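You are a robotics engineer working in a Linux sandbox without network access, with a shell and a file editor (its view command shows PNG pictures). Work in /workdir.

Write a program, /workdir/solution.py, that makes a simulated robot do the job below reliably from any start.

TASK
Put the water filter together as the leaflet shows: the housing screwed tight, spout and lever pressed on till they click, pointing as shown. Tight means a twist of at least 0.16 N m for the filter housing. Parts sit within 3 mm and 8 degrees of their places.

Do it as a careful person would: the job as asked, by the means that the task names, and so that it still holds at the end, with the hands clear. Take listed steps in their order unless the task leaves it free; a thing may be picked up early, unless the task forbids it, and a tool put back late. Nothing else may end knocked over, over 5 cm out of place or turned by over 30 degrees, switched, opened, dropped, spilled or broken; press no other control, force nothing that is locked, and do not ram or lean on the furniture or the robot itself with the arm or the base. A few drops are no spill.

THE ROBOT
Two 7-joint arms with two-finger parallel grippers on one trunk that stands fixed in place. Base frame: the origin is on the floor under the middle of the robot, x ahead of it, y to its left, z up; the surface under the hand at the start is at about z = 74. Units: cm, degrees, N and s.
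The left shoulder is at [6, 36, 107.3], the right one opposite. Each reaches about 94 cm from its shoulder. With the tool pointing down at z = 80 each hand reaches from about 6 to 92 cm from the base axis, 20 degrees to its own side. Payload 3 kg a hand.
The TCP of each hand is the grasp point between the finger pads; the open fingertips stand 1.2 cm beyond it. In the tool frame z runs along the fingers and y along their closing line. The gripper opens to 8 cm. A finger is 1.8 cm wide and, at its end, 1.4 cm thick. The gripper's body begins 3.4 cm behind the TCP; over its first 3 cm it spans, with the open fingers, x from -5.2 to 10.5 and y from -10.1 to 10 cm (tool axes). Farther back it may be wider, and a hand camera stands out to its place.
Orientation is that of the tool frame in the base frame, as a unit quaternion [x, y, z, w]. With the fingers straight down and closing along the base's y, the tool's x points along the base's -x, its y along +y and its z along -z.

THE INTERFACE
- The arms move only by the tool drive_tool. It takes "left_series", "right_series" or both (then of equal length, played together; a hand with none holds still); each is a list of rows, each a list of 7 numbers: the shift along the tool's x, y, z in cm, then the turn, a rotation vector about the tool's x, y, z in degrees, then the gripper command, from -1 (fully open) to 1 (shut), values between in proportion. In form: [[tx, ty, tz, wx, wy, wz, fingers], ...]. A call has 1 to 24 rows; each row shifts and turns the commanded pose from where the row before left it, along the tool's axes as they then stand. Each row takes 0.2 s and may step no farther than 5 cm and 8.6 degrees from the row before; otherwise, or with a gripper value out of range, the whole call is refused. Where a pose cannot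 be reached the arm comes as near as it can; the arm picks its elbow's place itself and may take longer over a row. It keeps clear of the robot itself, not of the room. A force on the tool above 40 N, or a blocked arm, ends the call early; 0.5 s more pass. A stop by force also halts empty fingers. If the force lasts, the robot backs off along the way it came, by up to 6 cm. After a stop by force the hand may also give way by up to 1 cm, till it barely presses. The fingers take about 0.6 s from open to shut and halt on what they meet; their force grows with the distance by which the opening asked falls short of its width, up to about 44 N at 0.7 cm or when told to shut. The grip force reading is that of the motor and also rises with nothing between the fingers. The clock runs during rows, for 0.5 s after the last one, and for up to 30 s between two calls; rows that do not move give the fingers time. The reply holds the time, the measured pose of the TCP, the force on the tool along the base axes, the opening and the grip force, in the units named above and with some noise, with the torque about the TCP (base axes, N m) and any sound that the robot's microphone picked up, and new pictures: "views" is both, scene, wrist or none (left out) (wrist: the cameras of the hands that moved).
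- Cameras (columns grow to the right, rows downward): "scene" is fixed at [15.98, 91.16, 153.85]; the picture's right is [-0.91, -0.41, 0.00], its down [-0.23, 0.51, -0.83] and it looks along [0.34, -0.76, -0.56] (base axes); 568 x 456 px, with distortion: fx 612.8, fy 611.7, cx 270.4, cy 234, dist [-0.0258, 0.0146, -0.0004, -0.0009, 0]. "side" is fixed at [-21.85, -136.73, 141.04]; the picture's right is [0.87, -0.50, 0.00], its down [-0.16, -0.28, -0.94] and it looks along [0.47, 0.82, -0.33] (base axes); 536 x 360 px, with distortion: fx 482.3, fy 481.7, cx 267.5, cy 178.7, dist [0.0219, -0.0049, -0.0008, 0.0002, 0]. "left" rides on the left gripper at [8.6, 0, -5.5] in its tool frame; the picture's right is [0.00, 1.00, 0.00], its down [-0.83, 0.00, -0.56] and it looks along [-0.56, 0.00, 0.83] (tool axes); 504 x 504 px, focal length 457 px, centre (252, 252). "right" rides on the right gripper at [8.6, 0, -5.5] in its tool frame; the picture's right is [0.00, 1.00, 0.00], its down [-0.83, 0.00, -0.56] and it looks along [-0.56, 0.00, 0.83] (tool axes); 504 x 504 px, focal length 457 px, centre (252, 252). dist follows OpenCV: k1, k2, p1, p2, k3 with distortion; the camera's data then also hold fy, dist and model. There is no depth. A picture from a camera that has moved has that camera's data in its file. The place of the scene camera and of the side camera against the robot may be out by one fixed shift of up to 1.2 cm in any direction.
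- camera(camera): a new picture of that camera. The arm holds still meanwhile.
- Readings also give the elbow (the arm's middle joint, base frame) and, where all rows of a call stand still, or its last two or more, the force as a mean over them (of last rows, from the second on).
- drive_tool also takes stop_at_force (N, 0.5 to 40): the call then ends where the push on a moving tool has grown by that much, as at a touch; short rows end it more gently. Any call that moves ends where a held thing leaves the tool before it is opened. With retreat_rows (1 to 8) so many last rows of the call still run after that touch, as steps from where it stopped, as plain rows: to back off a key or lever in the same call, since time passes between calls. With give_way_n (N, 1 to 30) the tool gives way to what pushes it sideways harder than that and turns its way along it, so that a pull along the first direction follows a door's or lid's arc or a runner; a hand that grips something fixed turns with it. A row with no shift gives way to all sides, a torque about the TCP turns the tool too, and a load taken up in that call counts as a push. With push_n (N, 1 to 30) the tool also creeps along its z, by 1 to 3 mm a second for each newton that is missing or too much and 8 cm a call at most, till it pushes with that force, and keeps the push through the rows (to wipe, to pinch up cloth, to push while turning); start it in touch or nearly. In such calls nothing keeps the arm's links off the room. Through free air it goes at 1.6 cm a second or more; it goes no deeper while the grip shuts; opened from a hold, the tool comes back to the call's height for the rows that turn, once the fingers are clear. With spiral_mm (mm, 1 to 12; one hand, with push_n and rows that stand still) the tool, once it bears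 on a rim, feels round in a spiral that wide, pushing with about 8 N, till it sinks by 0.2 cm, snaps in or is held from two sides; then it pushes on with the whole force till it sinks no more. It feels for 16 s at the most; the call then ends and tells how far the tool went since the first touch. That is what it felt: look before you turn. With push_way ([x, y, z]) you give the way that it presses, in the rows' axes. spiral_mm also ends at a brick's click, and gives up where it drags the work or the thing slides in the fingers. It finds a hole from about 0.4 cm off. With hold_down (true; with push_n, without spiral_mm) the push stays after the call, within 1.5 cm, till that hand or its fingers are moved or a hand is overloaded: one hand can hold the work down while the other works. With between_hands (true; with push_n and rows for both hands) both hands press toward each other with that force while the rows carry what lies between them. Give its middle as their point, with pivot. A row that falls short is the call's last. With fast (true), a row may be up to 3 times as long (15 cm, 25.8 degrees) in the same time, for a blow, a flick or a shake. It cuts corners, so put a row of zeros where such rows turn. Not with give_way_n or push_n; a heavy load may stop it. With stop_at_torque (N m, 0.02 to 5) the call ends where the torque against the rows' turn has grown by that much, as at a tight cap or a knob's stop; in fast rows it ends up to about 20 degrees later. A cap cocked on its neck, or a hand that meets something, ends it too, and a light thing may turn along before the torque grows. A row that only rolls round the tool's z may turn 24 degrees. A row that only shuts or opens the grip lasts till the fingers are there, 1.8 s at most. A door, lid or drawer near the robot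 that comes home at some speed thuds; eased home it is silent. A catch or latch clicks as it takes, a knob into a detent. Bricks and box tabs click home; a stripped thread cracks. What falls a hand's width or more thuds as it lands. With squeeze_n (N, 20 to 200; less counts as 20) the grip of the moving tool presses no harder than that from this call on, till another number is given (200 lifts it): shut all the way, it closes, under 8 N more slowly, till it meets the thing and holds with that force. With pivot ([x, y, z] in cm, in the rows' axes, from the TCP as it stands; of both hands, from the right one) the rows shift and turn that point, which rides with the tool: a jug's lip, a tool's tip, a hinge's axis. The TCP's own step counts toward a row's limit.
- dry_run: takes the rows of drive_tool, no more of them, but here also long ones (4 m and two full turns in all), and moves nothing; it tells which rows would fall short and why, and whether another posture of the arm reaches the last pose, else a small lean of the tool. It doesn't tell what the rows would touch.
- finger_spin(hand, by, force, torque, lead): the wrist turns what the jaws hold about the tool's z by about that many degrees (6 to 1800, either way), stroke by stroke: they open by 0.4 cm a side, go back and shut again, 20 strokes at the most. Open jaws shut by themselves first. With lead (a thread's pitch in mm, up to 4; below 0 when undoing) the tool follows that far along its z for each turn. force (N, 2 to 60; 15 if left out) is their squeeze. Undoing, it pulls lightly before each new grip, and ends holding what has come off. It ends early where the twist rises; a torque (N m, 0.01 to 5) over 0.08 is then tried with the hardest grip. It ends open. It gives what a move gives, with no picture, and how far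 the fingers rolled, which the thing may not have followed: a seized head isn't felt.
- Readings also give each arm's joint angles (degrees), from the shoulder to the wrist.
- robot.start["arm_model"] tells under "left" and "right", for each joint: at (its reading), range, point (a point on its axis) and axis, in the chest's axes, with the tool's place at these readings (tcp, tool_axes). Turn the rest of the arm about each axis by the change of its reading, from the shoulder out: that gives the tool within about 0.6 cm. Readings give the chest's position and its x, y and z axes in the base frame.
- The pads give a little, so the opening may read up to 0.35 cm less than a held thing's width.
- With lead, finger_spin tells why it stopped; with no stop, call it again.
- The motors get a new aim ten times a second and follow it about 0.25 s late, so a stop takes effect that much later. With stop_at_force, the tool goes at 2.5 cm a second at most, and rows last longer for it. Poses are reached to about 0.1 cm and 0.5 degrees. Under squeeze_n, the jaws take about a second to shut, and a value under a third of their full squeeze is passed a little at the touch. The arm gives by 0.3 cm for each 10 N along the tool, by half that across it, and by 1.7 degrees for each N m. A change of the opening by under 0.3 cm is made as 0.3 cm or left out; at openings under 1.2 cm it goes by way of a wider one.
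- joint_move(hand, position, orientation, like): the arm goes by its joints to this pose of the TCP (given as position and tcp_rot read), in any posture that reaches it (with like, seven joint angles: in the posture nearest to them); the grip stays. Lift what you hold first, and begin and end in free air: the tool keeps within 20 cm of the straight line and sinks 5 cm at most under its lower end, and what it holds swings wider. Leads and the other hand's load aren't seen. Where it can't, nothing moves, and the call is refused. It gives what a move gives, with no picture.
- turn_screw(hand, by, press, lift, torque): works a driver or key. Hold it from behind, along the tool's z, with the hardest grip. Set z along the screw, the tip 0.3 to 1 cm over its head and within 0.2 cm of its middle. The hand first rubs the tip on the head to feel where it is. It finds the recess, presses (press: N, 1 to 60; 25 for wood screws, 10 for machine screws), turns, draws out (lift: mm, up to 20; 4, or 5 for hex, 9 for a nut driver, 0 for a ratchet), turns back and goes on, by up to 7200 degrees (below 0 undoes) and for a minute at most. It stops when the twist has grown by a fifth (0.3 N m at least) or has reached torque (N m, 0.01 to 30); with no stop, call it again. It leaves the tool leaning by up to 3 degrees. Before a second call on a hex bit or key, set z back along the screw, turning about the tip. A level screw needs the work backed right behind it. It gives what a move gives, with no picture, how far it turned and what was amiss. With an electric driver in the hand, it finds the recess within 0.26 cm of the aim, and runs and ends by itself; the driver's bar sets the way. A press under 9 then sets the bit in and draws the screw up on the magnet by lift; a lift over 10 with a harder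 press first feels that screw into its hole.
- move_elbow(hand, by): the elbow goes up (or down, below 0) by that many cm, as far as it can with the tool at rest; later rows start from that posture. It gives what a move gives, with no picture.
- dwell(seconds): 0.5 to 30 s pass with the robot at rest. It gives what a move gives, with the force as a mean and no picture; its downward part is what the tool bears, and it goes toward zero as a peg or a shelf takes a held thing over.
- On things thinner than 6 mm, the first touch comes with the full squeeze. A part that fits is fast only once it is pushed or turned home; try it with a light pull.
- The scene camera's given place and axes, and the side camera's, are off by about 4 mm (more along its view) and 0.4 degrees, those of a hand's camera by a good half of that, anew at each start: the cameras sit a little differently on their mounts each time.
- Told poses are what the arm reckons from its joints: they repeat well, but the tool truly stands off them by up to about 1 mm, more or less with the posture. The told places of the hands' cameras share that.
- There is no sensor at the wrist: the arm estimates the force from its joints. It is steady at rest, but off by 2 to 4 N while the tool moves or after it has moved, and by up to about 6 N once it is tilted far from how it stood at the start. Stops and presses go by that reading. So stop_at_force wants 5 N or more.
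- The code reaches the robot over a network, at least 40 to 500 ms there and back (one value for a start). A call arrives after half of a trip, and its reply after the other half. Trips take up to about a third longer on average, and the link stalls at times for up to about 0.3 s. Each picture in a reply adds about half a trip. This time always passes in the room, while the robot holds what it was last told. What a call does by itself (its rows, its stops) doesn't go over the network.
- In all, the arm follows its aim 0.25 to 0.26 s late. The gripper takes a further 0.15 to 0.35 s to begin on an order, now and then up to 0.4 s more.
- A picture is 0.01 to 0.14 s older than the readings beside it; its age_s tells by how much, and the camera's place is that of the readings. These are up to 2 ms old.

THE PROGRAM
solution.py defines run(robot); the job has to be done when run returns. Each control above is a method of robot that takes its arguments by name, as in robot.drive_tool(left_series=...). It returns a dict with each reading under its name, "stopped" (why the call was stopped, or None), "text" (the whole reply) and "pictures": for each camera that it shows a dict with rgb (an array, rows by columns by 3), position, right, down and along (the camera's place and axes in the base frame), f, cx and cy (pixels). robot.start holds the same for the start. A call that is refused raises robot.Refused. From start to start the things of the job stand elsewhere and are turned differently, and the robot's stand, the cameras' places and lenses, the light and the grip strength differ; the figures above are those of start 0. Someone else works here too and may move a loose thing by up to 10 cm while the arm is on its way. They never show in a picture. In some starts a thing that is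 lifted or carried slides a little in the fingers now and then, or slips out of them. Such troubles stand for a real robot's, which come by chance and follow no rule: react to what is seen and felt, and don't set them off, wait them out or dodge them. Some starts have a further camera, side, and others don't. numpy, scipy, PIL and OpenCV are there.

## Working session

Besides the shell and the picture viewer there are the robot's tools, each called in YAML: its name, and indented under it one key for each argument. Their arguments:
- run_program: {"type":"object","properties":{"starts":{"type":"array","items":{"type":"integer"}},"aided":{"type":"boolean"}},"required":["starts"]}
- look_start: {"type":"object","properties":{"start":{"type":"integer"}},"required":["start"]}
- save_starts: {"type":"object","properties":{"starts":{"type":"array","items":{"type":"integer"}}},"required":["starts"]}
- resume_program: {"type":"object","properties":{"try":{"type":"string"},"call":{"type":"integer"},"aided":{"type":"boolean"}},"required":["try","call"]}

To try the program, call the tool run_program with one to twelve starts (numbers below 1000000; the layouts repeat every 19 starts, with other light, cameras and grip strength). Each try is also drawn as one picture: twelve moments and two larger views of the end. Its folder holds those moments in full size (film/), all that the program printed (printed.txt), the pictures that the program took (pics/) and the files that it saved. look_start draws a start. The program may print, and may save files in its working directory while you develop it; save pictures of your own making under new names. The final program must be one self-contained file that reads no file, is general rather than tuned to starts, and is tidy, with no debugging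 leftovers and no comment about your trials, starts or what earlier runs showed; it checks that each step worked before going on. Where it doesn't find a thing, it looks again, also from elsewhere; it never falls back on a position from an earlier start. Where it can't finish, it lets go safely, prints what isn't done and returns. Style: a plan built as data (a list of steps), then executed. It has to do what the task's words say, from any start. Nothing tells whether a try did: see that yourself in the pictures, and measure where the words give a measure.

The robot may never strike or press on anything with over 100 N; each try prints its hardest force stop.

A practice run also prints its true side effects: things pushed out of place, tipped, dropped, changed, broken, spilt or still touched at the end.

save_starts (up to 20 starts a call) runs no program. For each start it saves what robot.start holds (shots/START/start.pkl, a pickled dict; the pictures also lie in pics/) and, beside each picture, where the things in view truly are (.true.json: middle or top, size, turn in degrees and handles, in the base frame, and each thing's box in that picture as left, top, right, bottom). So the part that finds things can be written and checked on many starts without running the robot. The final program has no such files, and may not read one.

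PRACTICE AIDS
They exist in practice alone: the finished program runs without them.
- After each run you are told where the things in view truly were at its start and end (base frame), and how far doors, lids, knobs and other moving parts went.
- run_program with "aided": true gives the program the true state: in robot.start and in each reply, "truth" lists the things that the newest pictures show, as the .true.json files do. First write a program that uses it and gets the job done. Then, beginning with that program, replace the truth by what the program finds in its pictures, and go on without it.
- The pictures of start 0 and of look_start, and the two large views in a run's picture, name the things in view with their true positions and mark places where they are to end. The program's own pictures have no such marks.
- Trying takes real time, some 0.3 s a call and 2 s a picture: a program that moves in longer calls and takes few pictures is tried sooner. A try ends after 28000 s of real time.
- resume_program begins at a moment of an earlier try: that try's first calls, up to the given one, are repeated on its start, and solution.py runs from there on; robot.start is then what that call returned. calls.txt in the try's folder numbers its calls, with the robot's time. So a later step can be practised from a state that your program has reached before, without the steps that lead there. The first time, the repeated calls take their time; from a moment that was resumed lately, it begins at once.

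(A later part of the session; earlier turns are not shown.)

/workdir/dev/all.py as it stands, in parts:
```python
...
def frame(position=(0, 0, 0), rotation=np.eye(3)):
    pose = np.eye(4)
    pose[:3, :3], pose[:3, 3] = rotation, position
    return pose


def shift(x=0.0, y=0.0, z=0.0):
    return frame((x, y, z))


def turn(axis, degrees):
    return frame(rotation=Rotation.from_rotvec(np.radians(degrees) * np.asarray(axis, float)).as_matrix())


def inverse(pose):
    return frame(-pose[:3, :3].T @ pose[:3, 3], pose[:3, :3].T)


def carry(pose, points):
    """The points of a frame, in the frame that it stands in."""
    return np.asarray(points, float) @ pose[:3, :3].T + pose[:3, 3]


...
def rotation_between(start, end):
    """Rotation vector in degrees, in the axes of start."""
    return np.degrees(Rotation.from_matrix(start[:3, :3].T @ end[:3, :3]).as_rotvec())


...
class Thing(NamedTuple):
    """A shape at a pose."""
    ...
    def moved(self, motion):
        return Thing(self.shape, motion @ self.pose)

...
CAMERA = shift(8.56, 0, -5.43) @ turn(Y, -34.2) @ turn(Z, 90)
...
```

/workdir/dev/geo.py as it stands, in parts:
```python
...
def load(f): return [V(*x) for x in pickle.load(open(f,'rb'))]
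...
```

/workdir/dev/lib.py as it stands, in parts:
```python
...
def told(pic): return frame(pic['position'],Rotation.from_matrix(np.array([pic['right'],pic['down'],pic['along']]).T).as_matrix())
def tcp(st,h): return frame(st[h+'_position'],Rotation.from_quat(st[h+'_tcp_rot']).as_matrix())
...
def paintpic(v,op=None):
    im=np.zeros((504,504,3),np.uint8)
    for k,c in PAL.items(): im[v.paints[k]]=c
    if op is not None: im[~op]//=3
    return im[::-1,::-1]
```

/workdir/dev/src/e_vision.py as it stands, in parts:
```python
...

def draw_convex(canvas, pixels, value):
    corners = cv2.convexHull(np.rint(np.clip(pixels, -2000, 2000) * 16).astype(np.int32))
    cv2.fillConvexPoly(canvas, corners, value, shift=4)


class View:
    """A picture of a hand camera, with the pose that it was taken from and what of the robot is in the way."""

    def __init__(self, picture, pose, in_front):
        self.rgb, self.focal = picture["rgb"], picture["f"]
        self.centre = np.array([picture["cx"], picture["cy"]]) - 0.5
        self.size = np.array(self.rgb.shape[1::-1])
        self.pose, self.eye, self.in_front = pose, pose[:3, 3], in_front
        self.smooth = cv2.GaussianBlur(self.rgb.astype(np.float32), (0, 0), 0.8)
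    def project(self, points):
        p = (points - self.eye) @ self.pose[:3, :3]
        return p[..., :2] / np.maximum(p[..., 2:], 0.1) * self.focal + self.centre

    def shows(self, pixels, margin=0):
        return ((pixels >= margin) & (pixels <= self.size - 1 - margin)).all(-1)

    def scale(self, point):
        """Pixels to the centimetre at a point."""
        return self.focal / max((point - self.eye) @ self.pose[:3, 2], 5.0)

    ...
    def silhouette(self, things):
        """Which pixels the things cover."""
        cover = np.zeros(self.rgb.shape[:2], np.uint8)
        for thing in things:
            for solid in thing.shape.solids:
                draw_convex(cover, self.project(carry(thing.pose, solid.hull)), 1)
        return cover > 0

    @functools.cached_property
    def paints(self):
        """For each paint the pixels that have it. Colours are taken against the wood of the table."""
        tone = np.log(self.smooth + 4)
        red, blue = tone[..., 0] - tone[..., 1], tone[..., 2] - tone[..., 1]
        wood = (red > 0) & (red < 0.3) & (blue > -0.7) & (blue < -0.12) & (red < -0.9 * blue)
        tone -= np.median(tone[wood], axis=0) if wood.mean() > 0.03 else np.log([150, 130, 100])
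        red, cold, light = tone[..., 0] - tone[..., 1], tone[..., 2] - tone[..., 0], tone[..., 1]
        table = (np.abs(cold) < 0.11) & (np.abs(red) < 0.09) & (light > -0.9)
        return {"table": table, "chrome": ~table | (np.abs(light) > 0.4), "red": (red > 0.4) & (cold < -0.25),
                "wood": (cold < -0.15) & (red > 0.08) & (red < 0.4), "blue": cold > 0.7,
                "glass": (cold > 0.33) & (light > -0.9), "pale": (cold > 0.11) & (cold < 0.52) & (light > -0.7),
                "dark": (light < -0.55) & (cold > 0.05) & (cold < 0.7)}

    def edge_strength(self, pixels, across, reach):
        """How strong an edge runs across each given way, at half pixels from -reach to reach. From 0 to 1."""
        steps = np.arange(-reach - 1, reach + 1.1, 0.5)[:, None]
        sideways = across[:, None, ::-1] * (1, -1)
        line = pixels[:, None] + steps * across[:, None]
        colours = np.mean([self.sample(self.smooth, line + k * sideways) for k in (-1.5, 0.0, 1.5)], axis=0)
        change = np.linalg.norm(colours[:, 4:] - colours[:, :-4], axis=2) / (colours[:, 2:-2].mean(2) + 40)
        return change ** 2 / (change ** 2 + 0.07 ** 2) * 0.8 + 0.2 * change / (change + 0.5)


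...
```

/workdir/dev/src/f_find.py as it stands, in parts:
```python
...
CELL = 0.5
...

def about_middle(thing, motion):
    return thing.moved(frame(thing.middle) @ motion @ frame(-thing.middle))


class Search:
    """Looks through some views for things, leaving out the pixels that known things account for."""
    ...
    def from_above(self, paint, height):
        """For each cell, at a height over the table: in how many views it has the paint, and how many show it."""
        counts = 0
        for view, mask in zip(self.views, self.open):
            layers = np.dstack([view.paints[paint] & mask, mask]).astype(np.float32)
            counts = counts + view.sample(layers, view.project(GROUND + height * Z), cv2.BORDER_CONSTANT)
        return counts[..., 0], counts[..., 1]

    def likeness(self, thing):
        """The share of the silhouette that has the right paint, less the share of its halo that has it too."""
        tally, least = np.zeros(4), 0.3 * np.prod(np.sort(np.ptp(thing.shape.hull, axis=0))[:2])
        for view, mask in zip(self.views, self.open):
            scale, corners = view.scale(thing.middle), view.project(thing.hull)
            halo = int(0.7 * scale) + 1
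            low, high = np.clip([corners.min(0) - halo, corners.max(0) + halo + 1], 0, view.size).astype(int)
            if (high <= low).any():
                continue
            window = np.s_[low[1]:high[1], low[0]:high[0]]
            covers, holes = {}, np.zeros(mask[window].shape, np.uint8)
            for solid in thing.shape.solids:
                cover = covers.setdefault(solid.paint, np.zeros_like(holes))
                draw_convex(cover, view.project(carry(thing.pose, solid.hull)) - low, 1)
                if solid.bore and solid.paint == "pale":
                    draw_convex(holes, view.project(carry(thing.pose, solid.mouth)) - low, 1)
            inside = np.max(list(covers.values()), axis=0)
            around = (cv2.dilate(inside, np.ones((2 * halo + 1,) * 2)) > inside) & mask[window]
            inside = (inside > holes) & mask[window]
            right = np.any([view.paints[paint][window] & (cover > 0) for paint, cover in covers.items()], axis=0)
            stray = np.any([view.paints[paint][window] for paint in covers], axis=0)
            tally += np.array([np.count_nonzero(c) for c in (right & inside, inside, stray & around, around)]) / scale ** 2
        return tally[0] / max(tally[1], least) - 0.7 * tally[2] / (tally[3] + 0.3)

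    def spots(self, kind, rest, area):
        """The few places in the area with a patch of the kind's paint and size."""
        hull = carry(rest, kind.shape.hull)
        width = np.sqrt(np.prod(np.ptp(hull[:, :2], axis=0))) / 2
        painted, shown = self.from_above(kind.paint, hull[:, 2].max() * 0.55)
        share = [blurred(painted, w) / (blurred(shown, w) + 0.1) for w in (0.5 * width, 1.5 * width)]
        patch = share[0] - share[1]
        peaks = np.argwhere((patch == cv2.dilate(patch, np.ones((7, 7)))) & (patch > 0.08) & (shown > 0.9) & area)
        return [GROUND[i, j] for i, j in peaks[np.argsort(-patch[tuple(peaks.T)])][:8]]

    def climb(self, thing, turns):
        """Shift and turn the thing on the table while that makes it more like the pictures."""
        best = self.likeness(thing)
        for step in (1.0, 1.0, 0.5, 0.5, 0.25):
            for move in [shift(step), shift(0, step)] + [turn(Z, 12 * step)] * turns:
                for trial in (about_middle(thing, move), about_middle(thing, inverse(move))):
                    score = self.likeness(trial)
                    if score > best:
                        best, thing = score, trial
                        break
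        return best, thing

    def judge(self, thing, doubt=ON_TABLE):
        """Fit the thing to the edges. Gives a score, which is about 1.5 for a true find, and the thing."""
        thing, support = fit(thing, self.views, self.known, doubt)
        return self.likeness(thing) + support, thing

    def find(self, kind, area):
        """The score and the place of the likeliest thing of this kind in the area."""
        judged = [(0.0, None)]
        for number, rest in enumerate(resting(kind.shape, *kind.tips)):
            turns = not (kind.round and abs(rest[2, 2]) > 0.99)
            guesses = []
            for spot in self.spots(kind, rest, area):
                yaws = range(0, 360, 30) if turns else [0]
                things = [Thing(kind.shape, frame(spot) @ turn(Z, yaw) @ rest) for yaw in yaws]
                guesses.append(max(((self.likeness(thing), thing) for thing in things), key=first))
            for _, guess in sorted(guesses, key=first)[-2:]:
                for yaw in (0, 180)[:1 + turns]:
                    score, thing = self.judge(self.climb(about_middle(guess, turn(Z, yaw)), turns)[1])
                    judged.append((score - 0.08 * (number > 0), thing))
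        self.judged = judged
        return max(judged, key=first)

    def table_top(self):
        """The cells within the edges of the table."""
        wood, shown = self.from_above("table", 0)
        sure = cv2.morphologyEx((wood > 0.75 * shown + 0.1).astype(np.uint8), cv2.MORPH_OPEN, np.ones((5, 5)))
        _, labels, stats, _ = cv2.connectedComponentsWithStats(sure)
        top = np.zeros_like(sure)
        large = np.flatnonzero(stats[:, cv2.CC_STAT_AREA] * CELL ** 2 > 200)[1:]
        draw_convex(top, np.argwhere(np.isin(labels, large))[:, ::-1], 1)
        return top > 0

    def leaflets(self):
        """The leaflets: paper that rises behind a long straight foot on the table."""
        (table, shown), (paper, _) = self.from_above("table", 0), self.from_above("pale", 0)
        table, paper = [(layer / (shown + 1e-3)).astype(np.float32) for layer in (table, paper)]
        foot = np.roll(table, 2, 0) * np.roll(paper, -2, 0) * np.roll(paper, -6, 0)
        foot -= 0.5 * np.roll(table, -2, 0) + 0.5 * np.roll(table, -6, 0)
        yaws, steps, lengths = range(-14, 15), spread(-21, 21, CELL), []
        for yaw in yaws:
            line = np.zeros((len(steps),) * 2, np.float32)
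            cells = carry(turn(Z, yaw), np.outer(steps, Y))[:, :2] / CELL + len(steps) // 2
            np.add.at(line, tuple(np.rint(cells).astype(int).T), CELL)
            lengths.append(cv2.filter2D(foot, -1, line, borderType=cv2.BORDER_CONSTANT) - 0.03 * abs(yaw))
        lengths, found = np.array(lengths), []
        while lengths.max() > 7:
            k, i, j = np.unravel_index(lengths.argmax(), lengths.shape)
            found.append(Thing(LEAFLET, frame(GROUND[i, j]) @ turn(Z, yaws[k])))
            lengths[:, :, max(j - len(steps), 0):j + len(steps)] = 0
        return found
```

View /workdir/dev/m1.png

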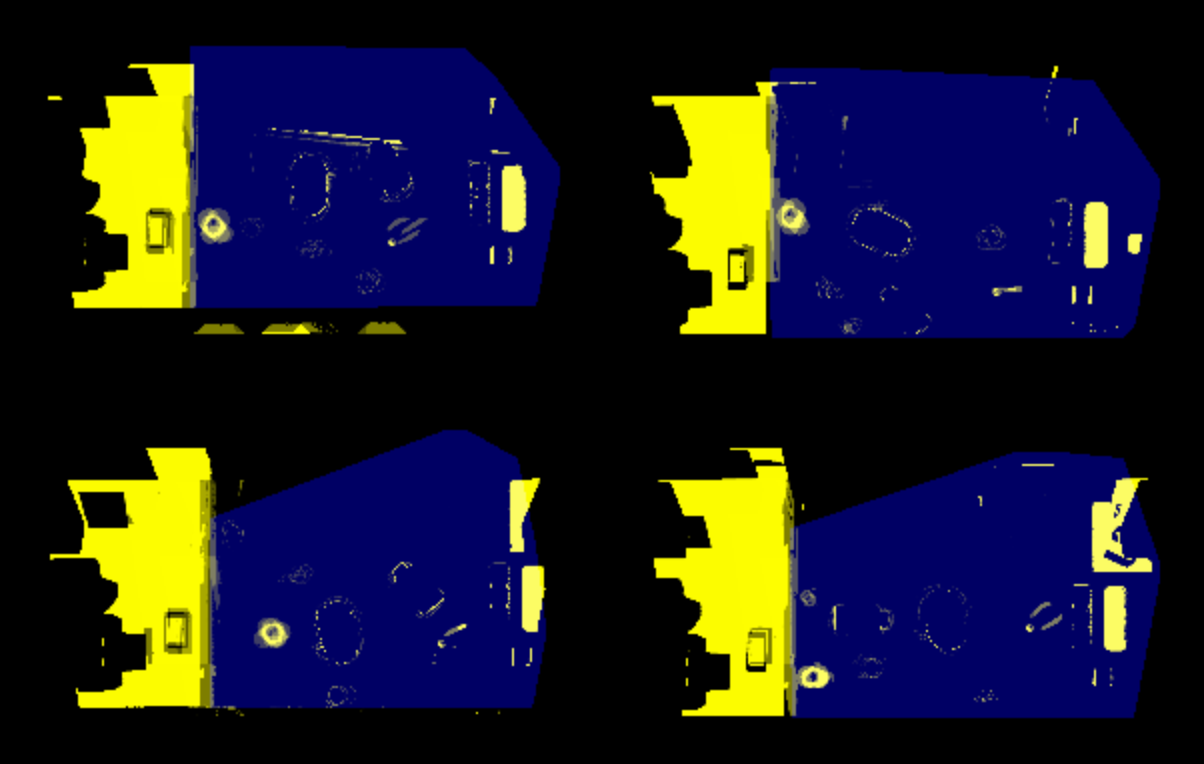

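```bash
cd /workdir/dev; cat > ed.py <<'E'
def sub(f,a,b):
    f='/workdir/dev/src/'+f;s=open(f).read();assert s.count(a)==1,(f,a,s.count(a));open(f,'w').write(s.replace(a,b))
def cut(f,a,b,new):
    f='/workdir/dev/src/'+f;s=open(f).read();i=s.index(a);j=s.index(b,i) if b else len(s);open(f,'w').write(s[:i]+new+s[j:])
E
python - <<'E'
from ed import *
cut('f_find.py','    def climb','    def judge','''    def climb(self, thing, turns):
        """Shift and turn the thing on the table while that makes it more like the pictures."""
        best = self.likeness(thing), thing
        for step in (1.5, 0.8, 0.8, 0.4, 0.2):
            yaws = range(30, 360, 30) if step > 0.5 else (-25 * step, 25 * step)
            for moves in ([turn(Z, yaw) for yaw in yaws if turns], [shift(step), shift(-step)],
                          [shift(0, step), shift(0, -step)]):
                trials = [about_middle(best[1], move) for move in moves]
                best = max([best] + [(self.likeness(trial), trial) for trial in trials], key=first)
            if best[0] < 0.15 / step:
                break
        return best

''')
cut('f_find.py','            guesses = []','        self.judged','''            guesses = [self.climb(Thing(kind.shape, frame(spot) @ rest), turns) for spot in self.spots(kind, rest, area)]
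            for _, guess in sorted(guesses, key=first)[-2:]:
                for yaw in (0, 180)[:1 + turns]:
                    score, thing = self.judge(about_middle(guess, turn(Z, yaw)))
                    judged.append((score - 0.08 * (number > 0), thing))
''')
sub('f_find.py','(0.5 * width, 1.5 * width)','(0.7 * width, 1.7 * width)')
cut('f_find.py','        _, labels, stats','    def leaflets','''        _, labels, stats, _ = cv2.connectedComponentsWithStats(sure)
        wood = np.isin(labels, 1 + np.flatnonzero(stats[1:, cv2.CC_STAT_AREA] * CELL ** 2 > 200))
        return np.outer(wood.any(1), wood.any(0))

''')
E
python k7.py 0 6 > o1.txt & python k7.py 6 12 > o2.txt; wait; cat o1.txt o2.txt | grep base
```

```text
    base 1.61/1.37 e0.12 a0 | housi 1.16/0.77 e2.04 a180 BAD | stand 1.41/1.35 e0.32 a0 | sleev 1.68/1.22 e0.30 a0 | cartr 1.70/0.97 e0.24 a0 | stopp 1.67/0.78 e0.15 a0 | lever 1.50/1.39 e0.11 a0 | seal 1.56/1.18 e0.11 a0 | spout 1.35/0.00 e0.18 a0 6.9
    base 1.64/1.38 e0.04 a0 | housi 1.16/0.73 e1.56 a179 BAD | stand 1.48/1.35 e0.16 a0 | sleev 1.65/1.23 e0.17 a0 | cartr 1.70/0.93 e0.13 a0 | stopp 1.70/1.10 e0.30 a0 | lever 1.57/1.46 e0.07 a1 | seal 1.61/1.08 e0.11 a0 | spout 1.37/0.00 e0.20 a3 6.8
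    base 1.63/1.39 e0.11 a0 | housi 1.11/0.74 e1.46 a179 BAD | stand 1.50/1.35 e0.10 a0 | sleev 1.69/1.37 e0.08 a0 | cartr 1.72/0.93 e0.15 a0 | stopp 1.67/0.83 e0.10 a0 | lever 1.56/1.45 e0.14 a0 | seal 1.59/1.02 e0.08 a0 | spout 1.37/0.00 e0.22 a1 6.8
    base 1.58/1.35 e0.09 a0 | housi 1.46/0.61 e0.19 a0 | stand 1.44/1.28 e0.26 a0 | sleev 1.64/1.25 e0.14 a0 | cartr 1.68/0.95 e0.16 a0 | stopp 1.72/0.65 e0.08 a0 | lever 1.30/1.19 e0.55 a133 BAD | seal 1.58/1.02 e0.20 a0 | spout 1.29/0.00 e0.14 a0 7.8
    base 1.58/1.38 e0.12 a0 | housi 1.46/0.65 e0.15 a0 | stand 1.47/1.35 e0.27 a1 | sleev 1.62/1.18 e0.29 a0 | cartr 1.68/0.99 e0.14 a0 | stopp 1.66/0.80 e0.16 a0 | lever 1.52/1.40 e0.18 a1 | seal 1.57/0.91 e0.20 a0 | spout 1.35/0.00 e0.24 a0 6.7
    base 1.63/1.38 e0.09 a0 | housi 1.07/0.82 e3.29 a180 BAD | stand 1.53/1.38 e0.18 a0 | sleev 1.63/1.17 e0.18 a0 | cartr 1.65/0.95 e0.18 a0 | stopp 1.69/0.85 e0.26 a0 | lever 1.55/1.43 e0.08 a0 | seal 1.59/1.01 e0.21 a0 | spout 1.47/0.00 e0.15 a0 7.1
    base 1.60/1.36 e0.09 a0 | housi 1.12/0.59 e1.72 a178 BAD | stand 1.49/1.36 e0.13 a1 | sleev 1.64/1.36 e0.20 a0 | cartr 1.70/0.93 e0.23 a0 | stopp 1.66/0.72 e0.10 a0 | lever 1.56/1.49 e0.18 a0 | seal 1.57/1.00 e0.07 a0 | spout 1.26/0.00 e0.16 a0 7.7
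    base 1.64/1.39 e0.17 a0 | housi 1.39/0.60 e0.20 a0 | stand 1.12/1.00 e1.97 a180 BAD | sleev 1.66/1.14 e0.24 a0 | cartr 1.74/0.98 e0.18 a0 | stopp 1.70/0.90 e0.27 a0 | lever 1.54/1.41 e0.20 a1 | seal 1.63/0.00 e0.23 a0 | spout 0.46/0.00 e9.19 a173 BAD 6.0
    base 1.49/1.27 e0.17 a1 | housi 1.13/0.67 e1.55 a0 BAD | stand 1.43/1.30 e0.18 a1 | sleev 1.60/1.18 e0.26 a0 | cartr 1.63/0.90 e0.21 a0 | stopp 1.71/0.66 e0.28 a0 | lever 1.55/1.48 e0.19 a1 | seal 1.54/0.94 e0.24 a0 | spout 1.27/0.00 e0.26 a1 7.4
    base 1.59/1.36 e0.17 a1 | housi 1.09/0.65 e1.67 a179 BAD | stand 1.43/1.27 e0.27 a0 | sleev 1.71/1.35 e0.25 a0 | cartr 1.67/0.91 e0.14 a0 | stopp 1.62/0.73 e0.24 a0 | lever 1.57/1.52 e0.14 a1 | seal 1.61/0.91 e0.23 a0 | spout 1.40/0.00 e0.23 a1 7.0
    base 1.57/1.34 e0.05 a1 | housi 1.15/0.76 e1.83 a179 BAD | stand 1.45/1.33 e0.12 a1 | sleev 1.61/1.29 e0.03 a0 | cartr 1.68/0.97 e0.06 a0 | stopp 1.66/0.70 e0.10 a0 | lever 1.54/1.45 e0.12 a1 | seal 1.57/1.04 e0.08 a0 | spout 1.56/0.00 e0.09 a1 7.2
    base 1.61/1.39 e0.21 a0 | housi 1.44/0.60 e0.21 a0 | stand 1.55/1.40 e0.19 a1 | sleev 1.57/1.33 e0.13 a0 | cartr 1.67/0.96 e0.25 a0 | stopp 1.69/0.71 e0.13 a0 | lever 1.60/1.50 e0.17 a1 | seal 1.56/0.00 e0.07 a0 | spout 1.41/0.00 e0.22 a2 6.8
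```

```bash
cd /workdir/dev; python - <<'E'
from ed import *
cut('f_find.py','    def likeness','    def spots','''    def likeness(self, thing, offsets=np.zeros((1, 3))):
        """At each offset: the share of the silhouette with the right paint, less the share of its halo with it."""
        breadth = np.prod(np.sort(np.ptp(thing.shape.hull, axis=0))[:2])
        grain, tally = np.clip(breadth / 80, 0.2, 0.5), np.zeros((4, len(offsets)))
        halo = int(round(0.7 / grain))
        for view, mask in zip(self.views, self.open):
            corners, step = view.project(thing.hull), grain * view.scale(thing.middle)
            if not view.shows(corners, -10).any() or np.ptp(corners) > 1500:
                continue
            low = corners.min(0) - (halo + 1) * step
            wanted = np.zeros(np.ceil(np.ptp(corners, axis=0)[::-1] / step).astype(int) + 2 * halo + 3, np.uint8)
            holes = np.zeros_like(wanted)
            for solid in thing.shape.solids:
                wanted |= filled(holes, (view.project(carry(thing.pose, solid.hull)) - low) / step) * PAINTS[solid.paint]
                if solid.bore and solid.paint == "pale":
                    holes |= filled(holes, (view.project(carry(thing.pose, solid.mouth)) - low) / step)
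            around = (cv2.dilate(wanted, np.ones((2 * halo + 1,) * 2)) > 0) & (wanted == 0)
            shifts = view.project(thing.middle + offsets) - view.project(thing.middle)
            codes = np.where(mask, view.paints | PAINTS["any"], 0)
            for row, cells in ((0, (wanted > 0) & (holes == 0)), (2, around)):
                pixels = low + np.argwhere(cells)[:, ::-1] * step + shifts[:, None]
                seen = cv2.remap(codes, pixels.astype(np.float32), None, cv2.INTER_NEAREST)
                paint = np.bitwise_or.reduce(wanted, axis=None) if row else wanted[cells]
                tally[row:row + 2] += np.count_nonzero([seen & paint, seen], axis=2) * grain ** 2
        return tally[0] / np.maximum(tally[1], 0.3 * breadth) - 0.7 * tally[2] / (tally[3] + 0.3)

''')
cut('f_find.py','    def climb','    def judge','''    def scan(self, shape, spot, rest, yaws):
        """For each yaw, the best likeness near the spot and the thing that has it."""
        reach = 1.0 + np.ptp(carry(rest, shape.hull)[:, :2], axis=0).max() / 5
        offsets = np.array(list(itertools.product(*[np.linspace(-reach, reach, 11)] * 2, [0])))
        for yaw in yaws:
            thing = Thing(shape, frame(spot) @ turn(Z, yaw) @ rest)
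            scores = self.likeness(thing, offsets)
            yield scores.max(), thing.moved(frame(offsets[scores.argmax()]))

''')
cut('f_find.py','            turns = not','        self.judged','''            yaws = [0] if kind.round and abs(rest[2, 2]) > 0.99 else range(0, 360, 15)
            guesses = [guess for spot in self.spots(kind, rest, area) for guess in self.scan(kind.shape, spot, rest, yaws)]
            for likeness, guess in sorted(guesses, key=first)[::-1][:4]:
                if likeness > max(0.3, max(judged, key=first)[0] - 1.0):
                    score, thing = self.judge(guess)
                    judged.append((score - 0.08 * (number > 0), thing))
''')
sub('f_find.py','self.likeness(thing) + support','self.likeness(thing)[0] + support')
sub('f_find.py','view.paints[paint] & mask, mask]','(view.paints & PAINTS[paint] > 0) & mask, mask]')
sub('f_find.py','''def about_middle(thing, motion):
    return thing.moved(frame(thing.middle) @ motion @ frame(-thing.middle))


''','')
cut('e_vision.py','def draw_convex','class View','''PAINTS = {name: np.uint16(1 << bit) for bit, name in enumerate(
    ["any", "table", "chrome", "red", "wood", "blue", "glass", "pale", "dark"])}


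def filled(like, pixels):
    """A mask as large as `like`, with the convex hull of the pixels set."""
    corners = cv2.convexHull(np.rint(np.clip(pixels, -2000, 2000) * 16).astype(np.int32))
    return cv2.fillConvexPoly(np.zeros(like.shape[:2], np.uint8), corners, 1, shift=4)


''')
cut('e_vision.py','        cover = np.zeros','    @functools','''        return np.any([filled(self.rgb, self.project(carry(thing.pose, solid.hull)))
                       for thing in things for solid in thing.shape.solids], axis=0)

''')
sub('e_vision.py','"""For each paint the pixels that have it.','"""For each pixel the paints that it may have, as bits.')
cut('e_vision.py','        return {"table"','    def edge_strength','''        masks = {"table": table, "chrome": ~table | (np.abs(light) > 0.4), "red": (red > 0.4) & (cold < -0.25),
                 "wood": (cold < -0.15) & (red > 0.08) & (red < 0.4), "blue": cold > 0.7,
                 "glass": (cold > 0.33) & (light > -0.9), "pale": (cold > 0.11) & (cold < 0.52) & (light > -0.7),
                 "dark": (light < -0.55) & (cold > 0.05) & (cold < 0.7)}
        return sum(mask * PAINTS[name] for name, mask in masks.items())

''')
sub('f_find.py','2 * halo + 3, np.uint8)','2 * halo + 3, np.uint16)')
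E
sed -i 's/im\[v.paints\[k\]\]=c/im[v.paints\&PAINTS[k]>0]=c/' lib.py
python k7.py 0 6 > o1.txt & python k7.py 6 12 > o2.txt; wait; cat o1.txt o2.txt | grep base
```

```text
    base 1.58/1.34 e0.12 a0 | housi 1.42/0.76 e0.10 a0 | stand 1.48/1.34 e0.33 a0 | sleev 1.67/1.22 e0.30 a0 | cartr 1.67/0.00 e0.24 a0 | stopp 1.66/0.00 e0.15 a0 | lever 1.45/1.35 e0.11 a1 | seal 1.53/0.99 e0.12 a0 | spout 1.27/0.00 e0.18 a4 10.8
    base 1.63/1.37 e0.04 a0 | housi 1.45/0.71 e0.08 a0 | stand 1.43/1.32 e0.18 a0 | sleev 1.66/1.22 e0.17 a0 | cartr 1.67/0.00 e0.13 a0 | stopp 1.68/0.00 e0.30 a0 | lever 1.52/1.38 e0.06 a2 | seal 1.54/1.04 e0.11 a0 | spout 1.47/0.00 e0.18 a3 9.7
    base 1.63/1.35 e0.10 a0 | housi 1.41/0.71 e0.12 a0 | stand 1.48/1.34 e0.14 a0 | sleev 1.69/1.34 e0.08 a0 | cartr 1.68/0.00 e0.15 a0 | stopp 1.65/0.00 e0.10 a0 | lever 1.56/1.40 e0.14 a0 | seal 1.53/0.91 e0.08 a0 | spout 1.33/0.00 e0.22 a1 10.6
    base 1.58/1.35 e0.09 a0 | housi 1.40/0.63 e0.20 a0 | stand 1.42/1.26 e0.19 a0 | sleev 1.66/1.20 e0.13 a0 | cartr 1.65/0.00 e0.16 a0 | stopp 1.69/0.00 e0.08 a0 | lever 1.50/1.38 e0.15 a1 | seal 1.50/1.02 e0.20 a0 | spout 1.23/0.00 e0.12 a0 10.7
    base 1.57/1.35 e0.12 a0 | housi 1.41/0.68 e0.15 a0 | stand 1.46/1.33 e0.25 a1 | sleev 1.60/1.18 e0.29 a0 | cartr 1.65/0.00 e0.14 a0 | stopp 1.64/0.00 e0.16 a0 | lever 1.46/1.36 e0.18 a0 | seal 1.52/1.02 e0.20 a0 | spout 1.29/0.00 e0.25 a0 9.3
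    base 1.62/1.35 e0.09 a0 | housi 1.32/1.03 e0.18 a0 | stand 1.53/1.37 e0.17 a0 | sleev 1.67/1.13 e0.18 a0 | cartr 1.62/0.00 e0.18 a0 | stopp 1.65/0.00 e0.26 a0 | lever 1.50/1.39 e0.08 a1 | seal 1.55/1.00 e0.21 a0 | spout 1.40/0.00 e0.15 a0 9.7
    base 1.58/1.33 e0.09 a0 | housi 1.37/0.54 e0.08 a0 | stand 1.48/1.34 e0.13 a1 | sleev 1.62/1.34 e0.20 a0 | cartr 1.67/0.00 e0.23 a0 | stopp 1.63/0.00 e0.10 a0 | lever 1.50/1.44 e0.18 a1 | seal 1.52/1.03 e0.07 a0 | spout 1.20/0.00 e0.16 a0 10.8
    base 1.62/1.38 e0.17 a0 | housi 1.42/1.10 e0.16 a0 | stand 1.37/1.18 e0.35 a0 | sleev 1.66/1.14 e0.24 a0 | cartr 1.71/0.00 e0.18 a0 | stopp 1.67/0.00 e0.27 a0 | lever 1.50/1.37 e0.20 a1 | seal 1.57/0.00 e0.23 a0 | spout 1.29/0.00 e0.19 a0 10.1
    base 1.56/1.31 e0.18 a1 | housi 1.38/0.66 e0.16 a0 | stand 1.42/1.28 e0.18 a1 | sleev 1.64/1.17 e0.26 a0 | cartr 1.60/0.00 e0.21 a0 | stopp 1.68/0.00 e0.28 a0 | lever 1.50/1.43 e0.19 a0 | seal 1.50/0.87 e0.24 a0 | spout 1.22/0.00 e0.26 a1 10.4
    base 1.58/1.35 e0.18 a1 | housi 1.35/0.59 e0.16 a0 | stand 1.43/1.26 e0.27 a0 | sleev 1.69/1.31 e0.25 a0 | cartr 1.63/0.00 e0.14 a0 | stopp 1.63/0.00 e0.24 a0 | lever 1.52/1.47 e0.14 a1 | seal 1.55/0.00 e0.23 a0 | spout 1.40/0.00 e0.15 a0 11.1
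    base 1.60/1.36 e0.06 a0 | housi 1.40/1.11 e0.11 a1 | stand 1.44/1.32 e0.15 a1 | sleev 1.65/1.29 e0.03 a0 | cartr 1.67/0.00 e0.06 a0 | stopp 1.63/0.00 e0.10 a0 | lever 1.48/1.42 e0.12 a1 | seal 1.51/0.95 e0.08 a0 | spout 1.53/0.00 e0.09 a1 10.7
    base 1.58/1.36 e0.20 a0 | housi 1.38/0.64 e0.21 a0 | stand 1.56/1.39 e0.14 a0 | sleev 1.56/1.31 e0.14 a0 | cartr 1.64/0.97 e0.25 a0 | stopp 1.65/0.00 e0.13 a0 | lever 1.52/1.43 e0.17 a1 | seal 1.51/0.00 e0.07 a0 | spout 1.35/0.00 e0.20 a1 8.9
```

```bash
cd /workdir/dev; cat > k9.py <<'E'
exec(open('/workdir/dev/lib.py').read())
np.set_printoptions(precision=2)
for r in('008','009','015','016'):
  for n,h,st,pic in pickle.load(open(f'/workdir/runs/{r}_start1/log.pkl','rb')):
    if not n.endswith(('pre','at','hover','low','mid','in','at2','pre2','lift')): continue
    t=told(pic)@inverse(CAMERA);a=st['aim'];print(f'{n:26s}',h[0],t[:3,3]-a[:3,3],a[:3,:3]@rotation_between(a,t),tcp(st,h)[:3,3]-t[:3,3],st[h+'_contact_force'])
E
python k9.py
```

```text
rubber seal_pre            l [0.01 0.09 0.03] [-0.    0.04 -0.19] [-0.04 -0.02  0.01] [-0.5, 0.0, 0.1]
rubber seal_at             l [0.03 0.07 0.  ] [ 0.03  0.07 -0.22] [-0.04 -0.03 -0.01] [0.2, 0.4, -0.5]
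rubber seal_lift           l [-0.    0.05  0.08] [ 0.01  0.07 -0.17] [-0.04 -0.02 -0.04] [0.2, -0.2, -2.6]
rubber seal_hover          l [0.03 0.02 0.06] [-0.06  0.06 -0.36] [-0.03 -0.05 -0.03] [0.2, 0.1, -0.1]
rubber seal_low            l [0.03 0.06 0.  ] [-0.05  0.06 -0.34] [-0.02 -0.04 -0.03] [-0.2, 0.2, 1.1]
rubber seal_in             l [0.02 0.03 0.03] [-0.03  0.08 -0.09] [-0.02 -0.03 -0.03] [0.4, -0.2, -0.4]
carbon cartridge_pre       l [0.03 0.03 0.07] [0.15 0.13 0.3 ] [-0.01 -0.02 -0.02] [1.6, -1.2, -1.5]
carbon cartridge_at        l [-0.03 -0.01  0.04] [0.17 0.12 0.3 ] [-0.05 -0.06 -0.03] [-0.3, -0.3, 0.2]
carbon cartridge_lift      l [-0.01 -0.01  0.07] [0.17 0.15 0.31] [-0.03 -0.04 -0.05] [0.5, 0.6, -0.9]
carbon cartridge_hover     l [-0.01  0.06  0.03] [ 0.17 -0.09 -0.09] [ 0.02 -0.03 -0.02] [-0.7, 0.4, -1.4]
carbon cartridge_low       l [0.01 0.02 0.09] [ 0.14 -0.09 -0.08] [-0.04 -0.03 -0.02] [0.8, -0.5, 0.8]
carbon cartridge_in        l [-0.01  0.01  0.05] [ 0.14 -0.07 -0.07] [-0.03 -0.02 -0.  ] [0.0, -0.3, -0.7]
pleated sleeve_pre         l [-0.03  0.08  0.01] [0.04 0.13 0.11] [-0.02 -0.01  0.01] [-0.7, -0.7, -0.1]
pleated sleeve_at          l [-0.08  0.11  0.1 ] [0.03 0.13 0.13] [-0.04 -0.02 -0.05] [0.1, -0.4, 0.4]
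pleated sleeve_lift        l [-0.07  0.06  0.01] [0.07 0.13 0.13] [-0.02 -0.03 -0.01] [0.2, -0.8, -1.9]
pleated sleeve_hover       l [-0.   -0.01  0.02] [ 0.1   0.19 -0.08] [-0.01 -0.03 -0.  ] [-0.1, 0.0, -0.4]
pleated sleeve_low         l [-0.06  0.04  0.05] [ 0.14  0.18 -0.09] [-0.03 -0.05  0.01] [-0.7, -0.6, 0.2]
pleated sleeve_in          l [0.01 0.05 0.01] [ 0.13  0.17 -0.09] [-0.   -0.01 -0.01] [0.6, -0.3, 0.4]
cartridge stopper_pre      r [ 0.04 -0.11  0.02] [-0.18  0.05  0.05] [-0.04  0.    0.01] [-1.4, 0.1, -1.9]
cartridge stopper_at       r [-0.01 -0.13 -0.  ] [-0.17  0.06  0.03] [0.02 0.01 0.  ] [-2.0, 1.2, -2.5]
cartridge stopper_lift     r [ 0.04 -0.09  0.05] [-0.19  0.05  0.03] [-0.03 -0.02  0.  ] [-3.2, -0.5, -2.5]
cartridge stopper_hover    r [-0.04 -0.09  0.03] [ 0.1  -0.06 -0.22] [-0.    0.04  0.02] [-2.4, -0.1, -2.1]
cartridge stopper_low      r [-0.05 -0.09  0.02] [ 0.07 -0.05 -0.24] [0.01 0.02 0.02] [-3.4, 1.1, -1.1]
cartridge stopper_in       r [ 0.04 -0.11  0.12] [ 0.04 -0.01 -0.23] [-0.02  0.02  0.02] [-1.8, -1.3, 0.2]
filter housing_pre         r [-0.03 -0.05  0.03] [-0.07  0.16  0.01] [0.   0.01 0.03] [-1.6, -0.6, -2.0]
filter housing_at          r [-0.04 -0.06  0.06] [-0.03  0.16  0.02] [-0.03  0.02 -0.  ] [-2.4, -2.2, -0.4]
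filter housing_lift        r [-0.02 -0.04 -0.01] [0.05 0.07 0.01] [-0.03  0.    0.03] [-1.9, -1.0, -3.0]
filter housing_pre2        r [ 0.04 -0.06  0.02] [-0.08  0.07 -0.12] [-0.03 -0.02  0.04] [-1.1, -1.1, -1.2]
filter housing_at2         r [-0.   -0.06 -0.  ] [-0.08  0.09 -0.11] [ 0.   -0.02  0.04] [-3.8, 1.0, -1.8]
filter housing_hover       r [ 0.06 -0.1  -0.  ] [-0.01  0.03 -0.1 ] [-0.01  0.03  0.01] [-3.4, 0.6, -3.5]
filter housing_mid         r [ 0.02 -0.12  0.04] [-0.06  0.06 -0.1 ] [-0.02  0.02  0.01] [-1.1, -0.1, -2.9]
filter housing_low         r [ 0.05 -0.17 -0.03] [-0.07  0.04 -0.11] [-0.    0.05  0.07] [-2.6, -0.5, -4.2]
spout_pre                  r [-0.25  0.   -0.16] [ 0.2   0.11 -0.61] [-0.    0.01  0.01] [-1.7, -0.5, -0.3]
spout_at                   r [-0.24  0.01 -0.15] [ 0.2   0.08 -0.64] [-0.    0.03 -0.  ] [-1.9, 0.8, -2.1]
spout_lift                 r [-0.23  0.04 -0.18] [ 0.2   0.13 -0.6 ] [-0.02  0.03  0.02] [-1.8, -0.1, -2.6]
spout_hover                r [-0.03 -0.07  0.  ] [ 0.26  0.19 -0.8 ] [-0.02  0.02  0.01] [-2.2, 1.7, -1.8]
spout_low                  r [ 0.   -0.1  -0.06] [ 0.27  0.17 -0.8 ] [-0.01  0.03  0.02] [-1.9, 0.7, -2.8]
lever_pre                  l [0.07 0.05 0.03] [0.1  0.1  0.02] [-0.05 -0.01 -0.  ] [-0.8, -0.4, -0.9]
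lever_at                   l [0.07 0.04 0.04] [0.08 0.07 0.01] [-0.04 -0.02 -0.01] [-0.3, -0.1, 0.9]
lever_lift                 l [0.09 0.07 0.03] [0.11 0.07 0.02] [-0.04 -0.05 -0.06] [0.2, -0.1, -0.9]
lever_hover                l [0.09 0.08 0.02] [-0.04  0.03  0.1 ] [-0.05 -0.1   0.02] [1.4, 0.3, -0.1]
lever_low                  l [0.09 0.09 0.02] [-0.03 -0.01  0.1 ] [ 0.02 -0.01  0.  ] [0.8, 0.8, 0.9]
```

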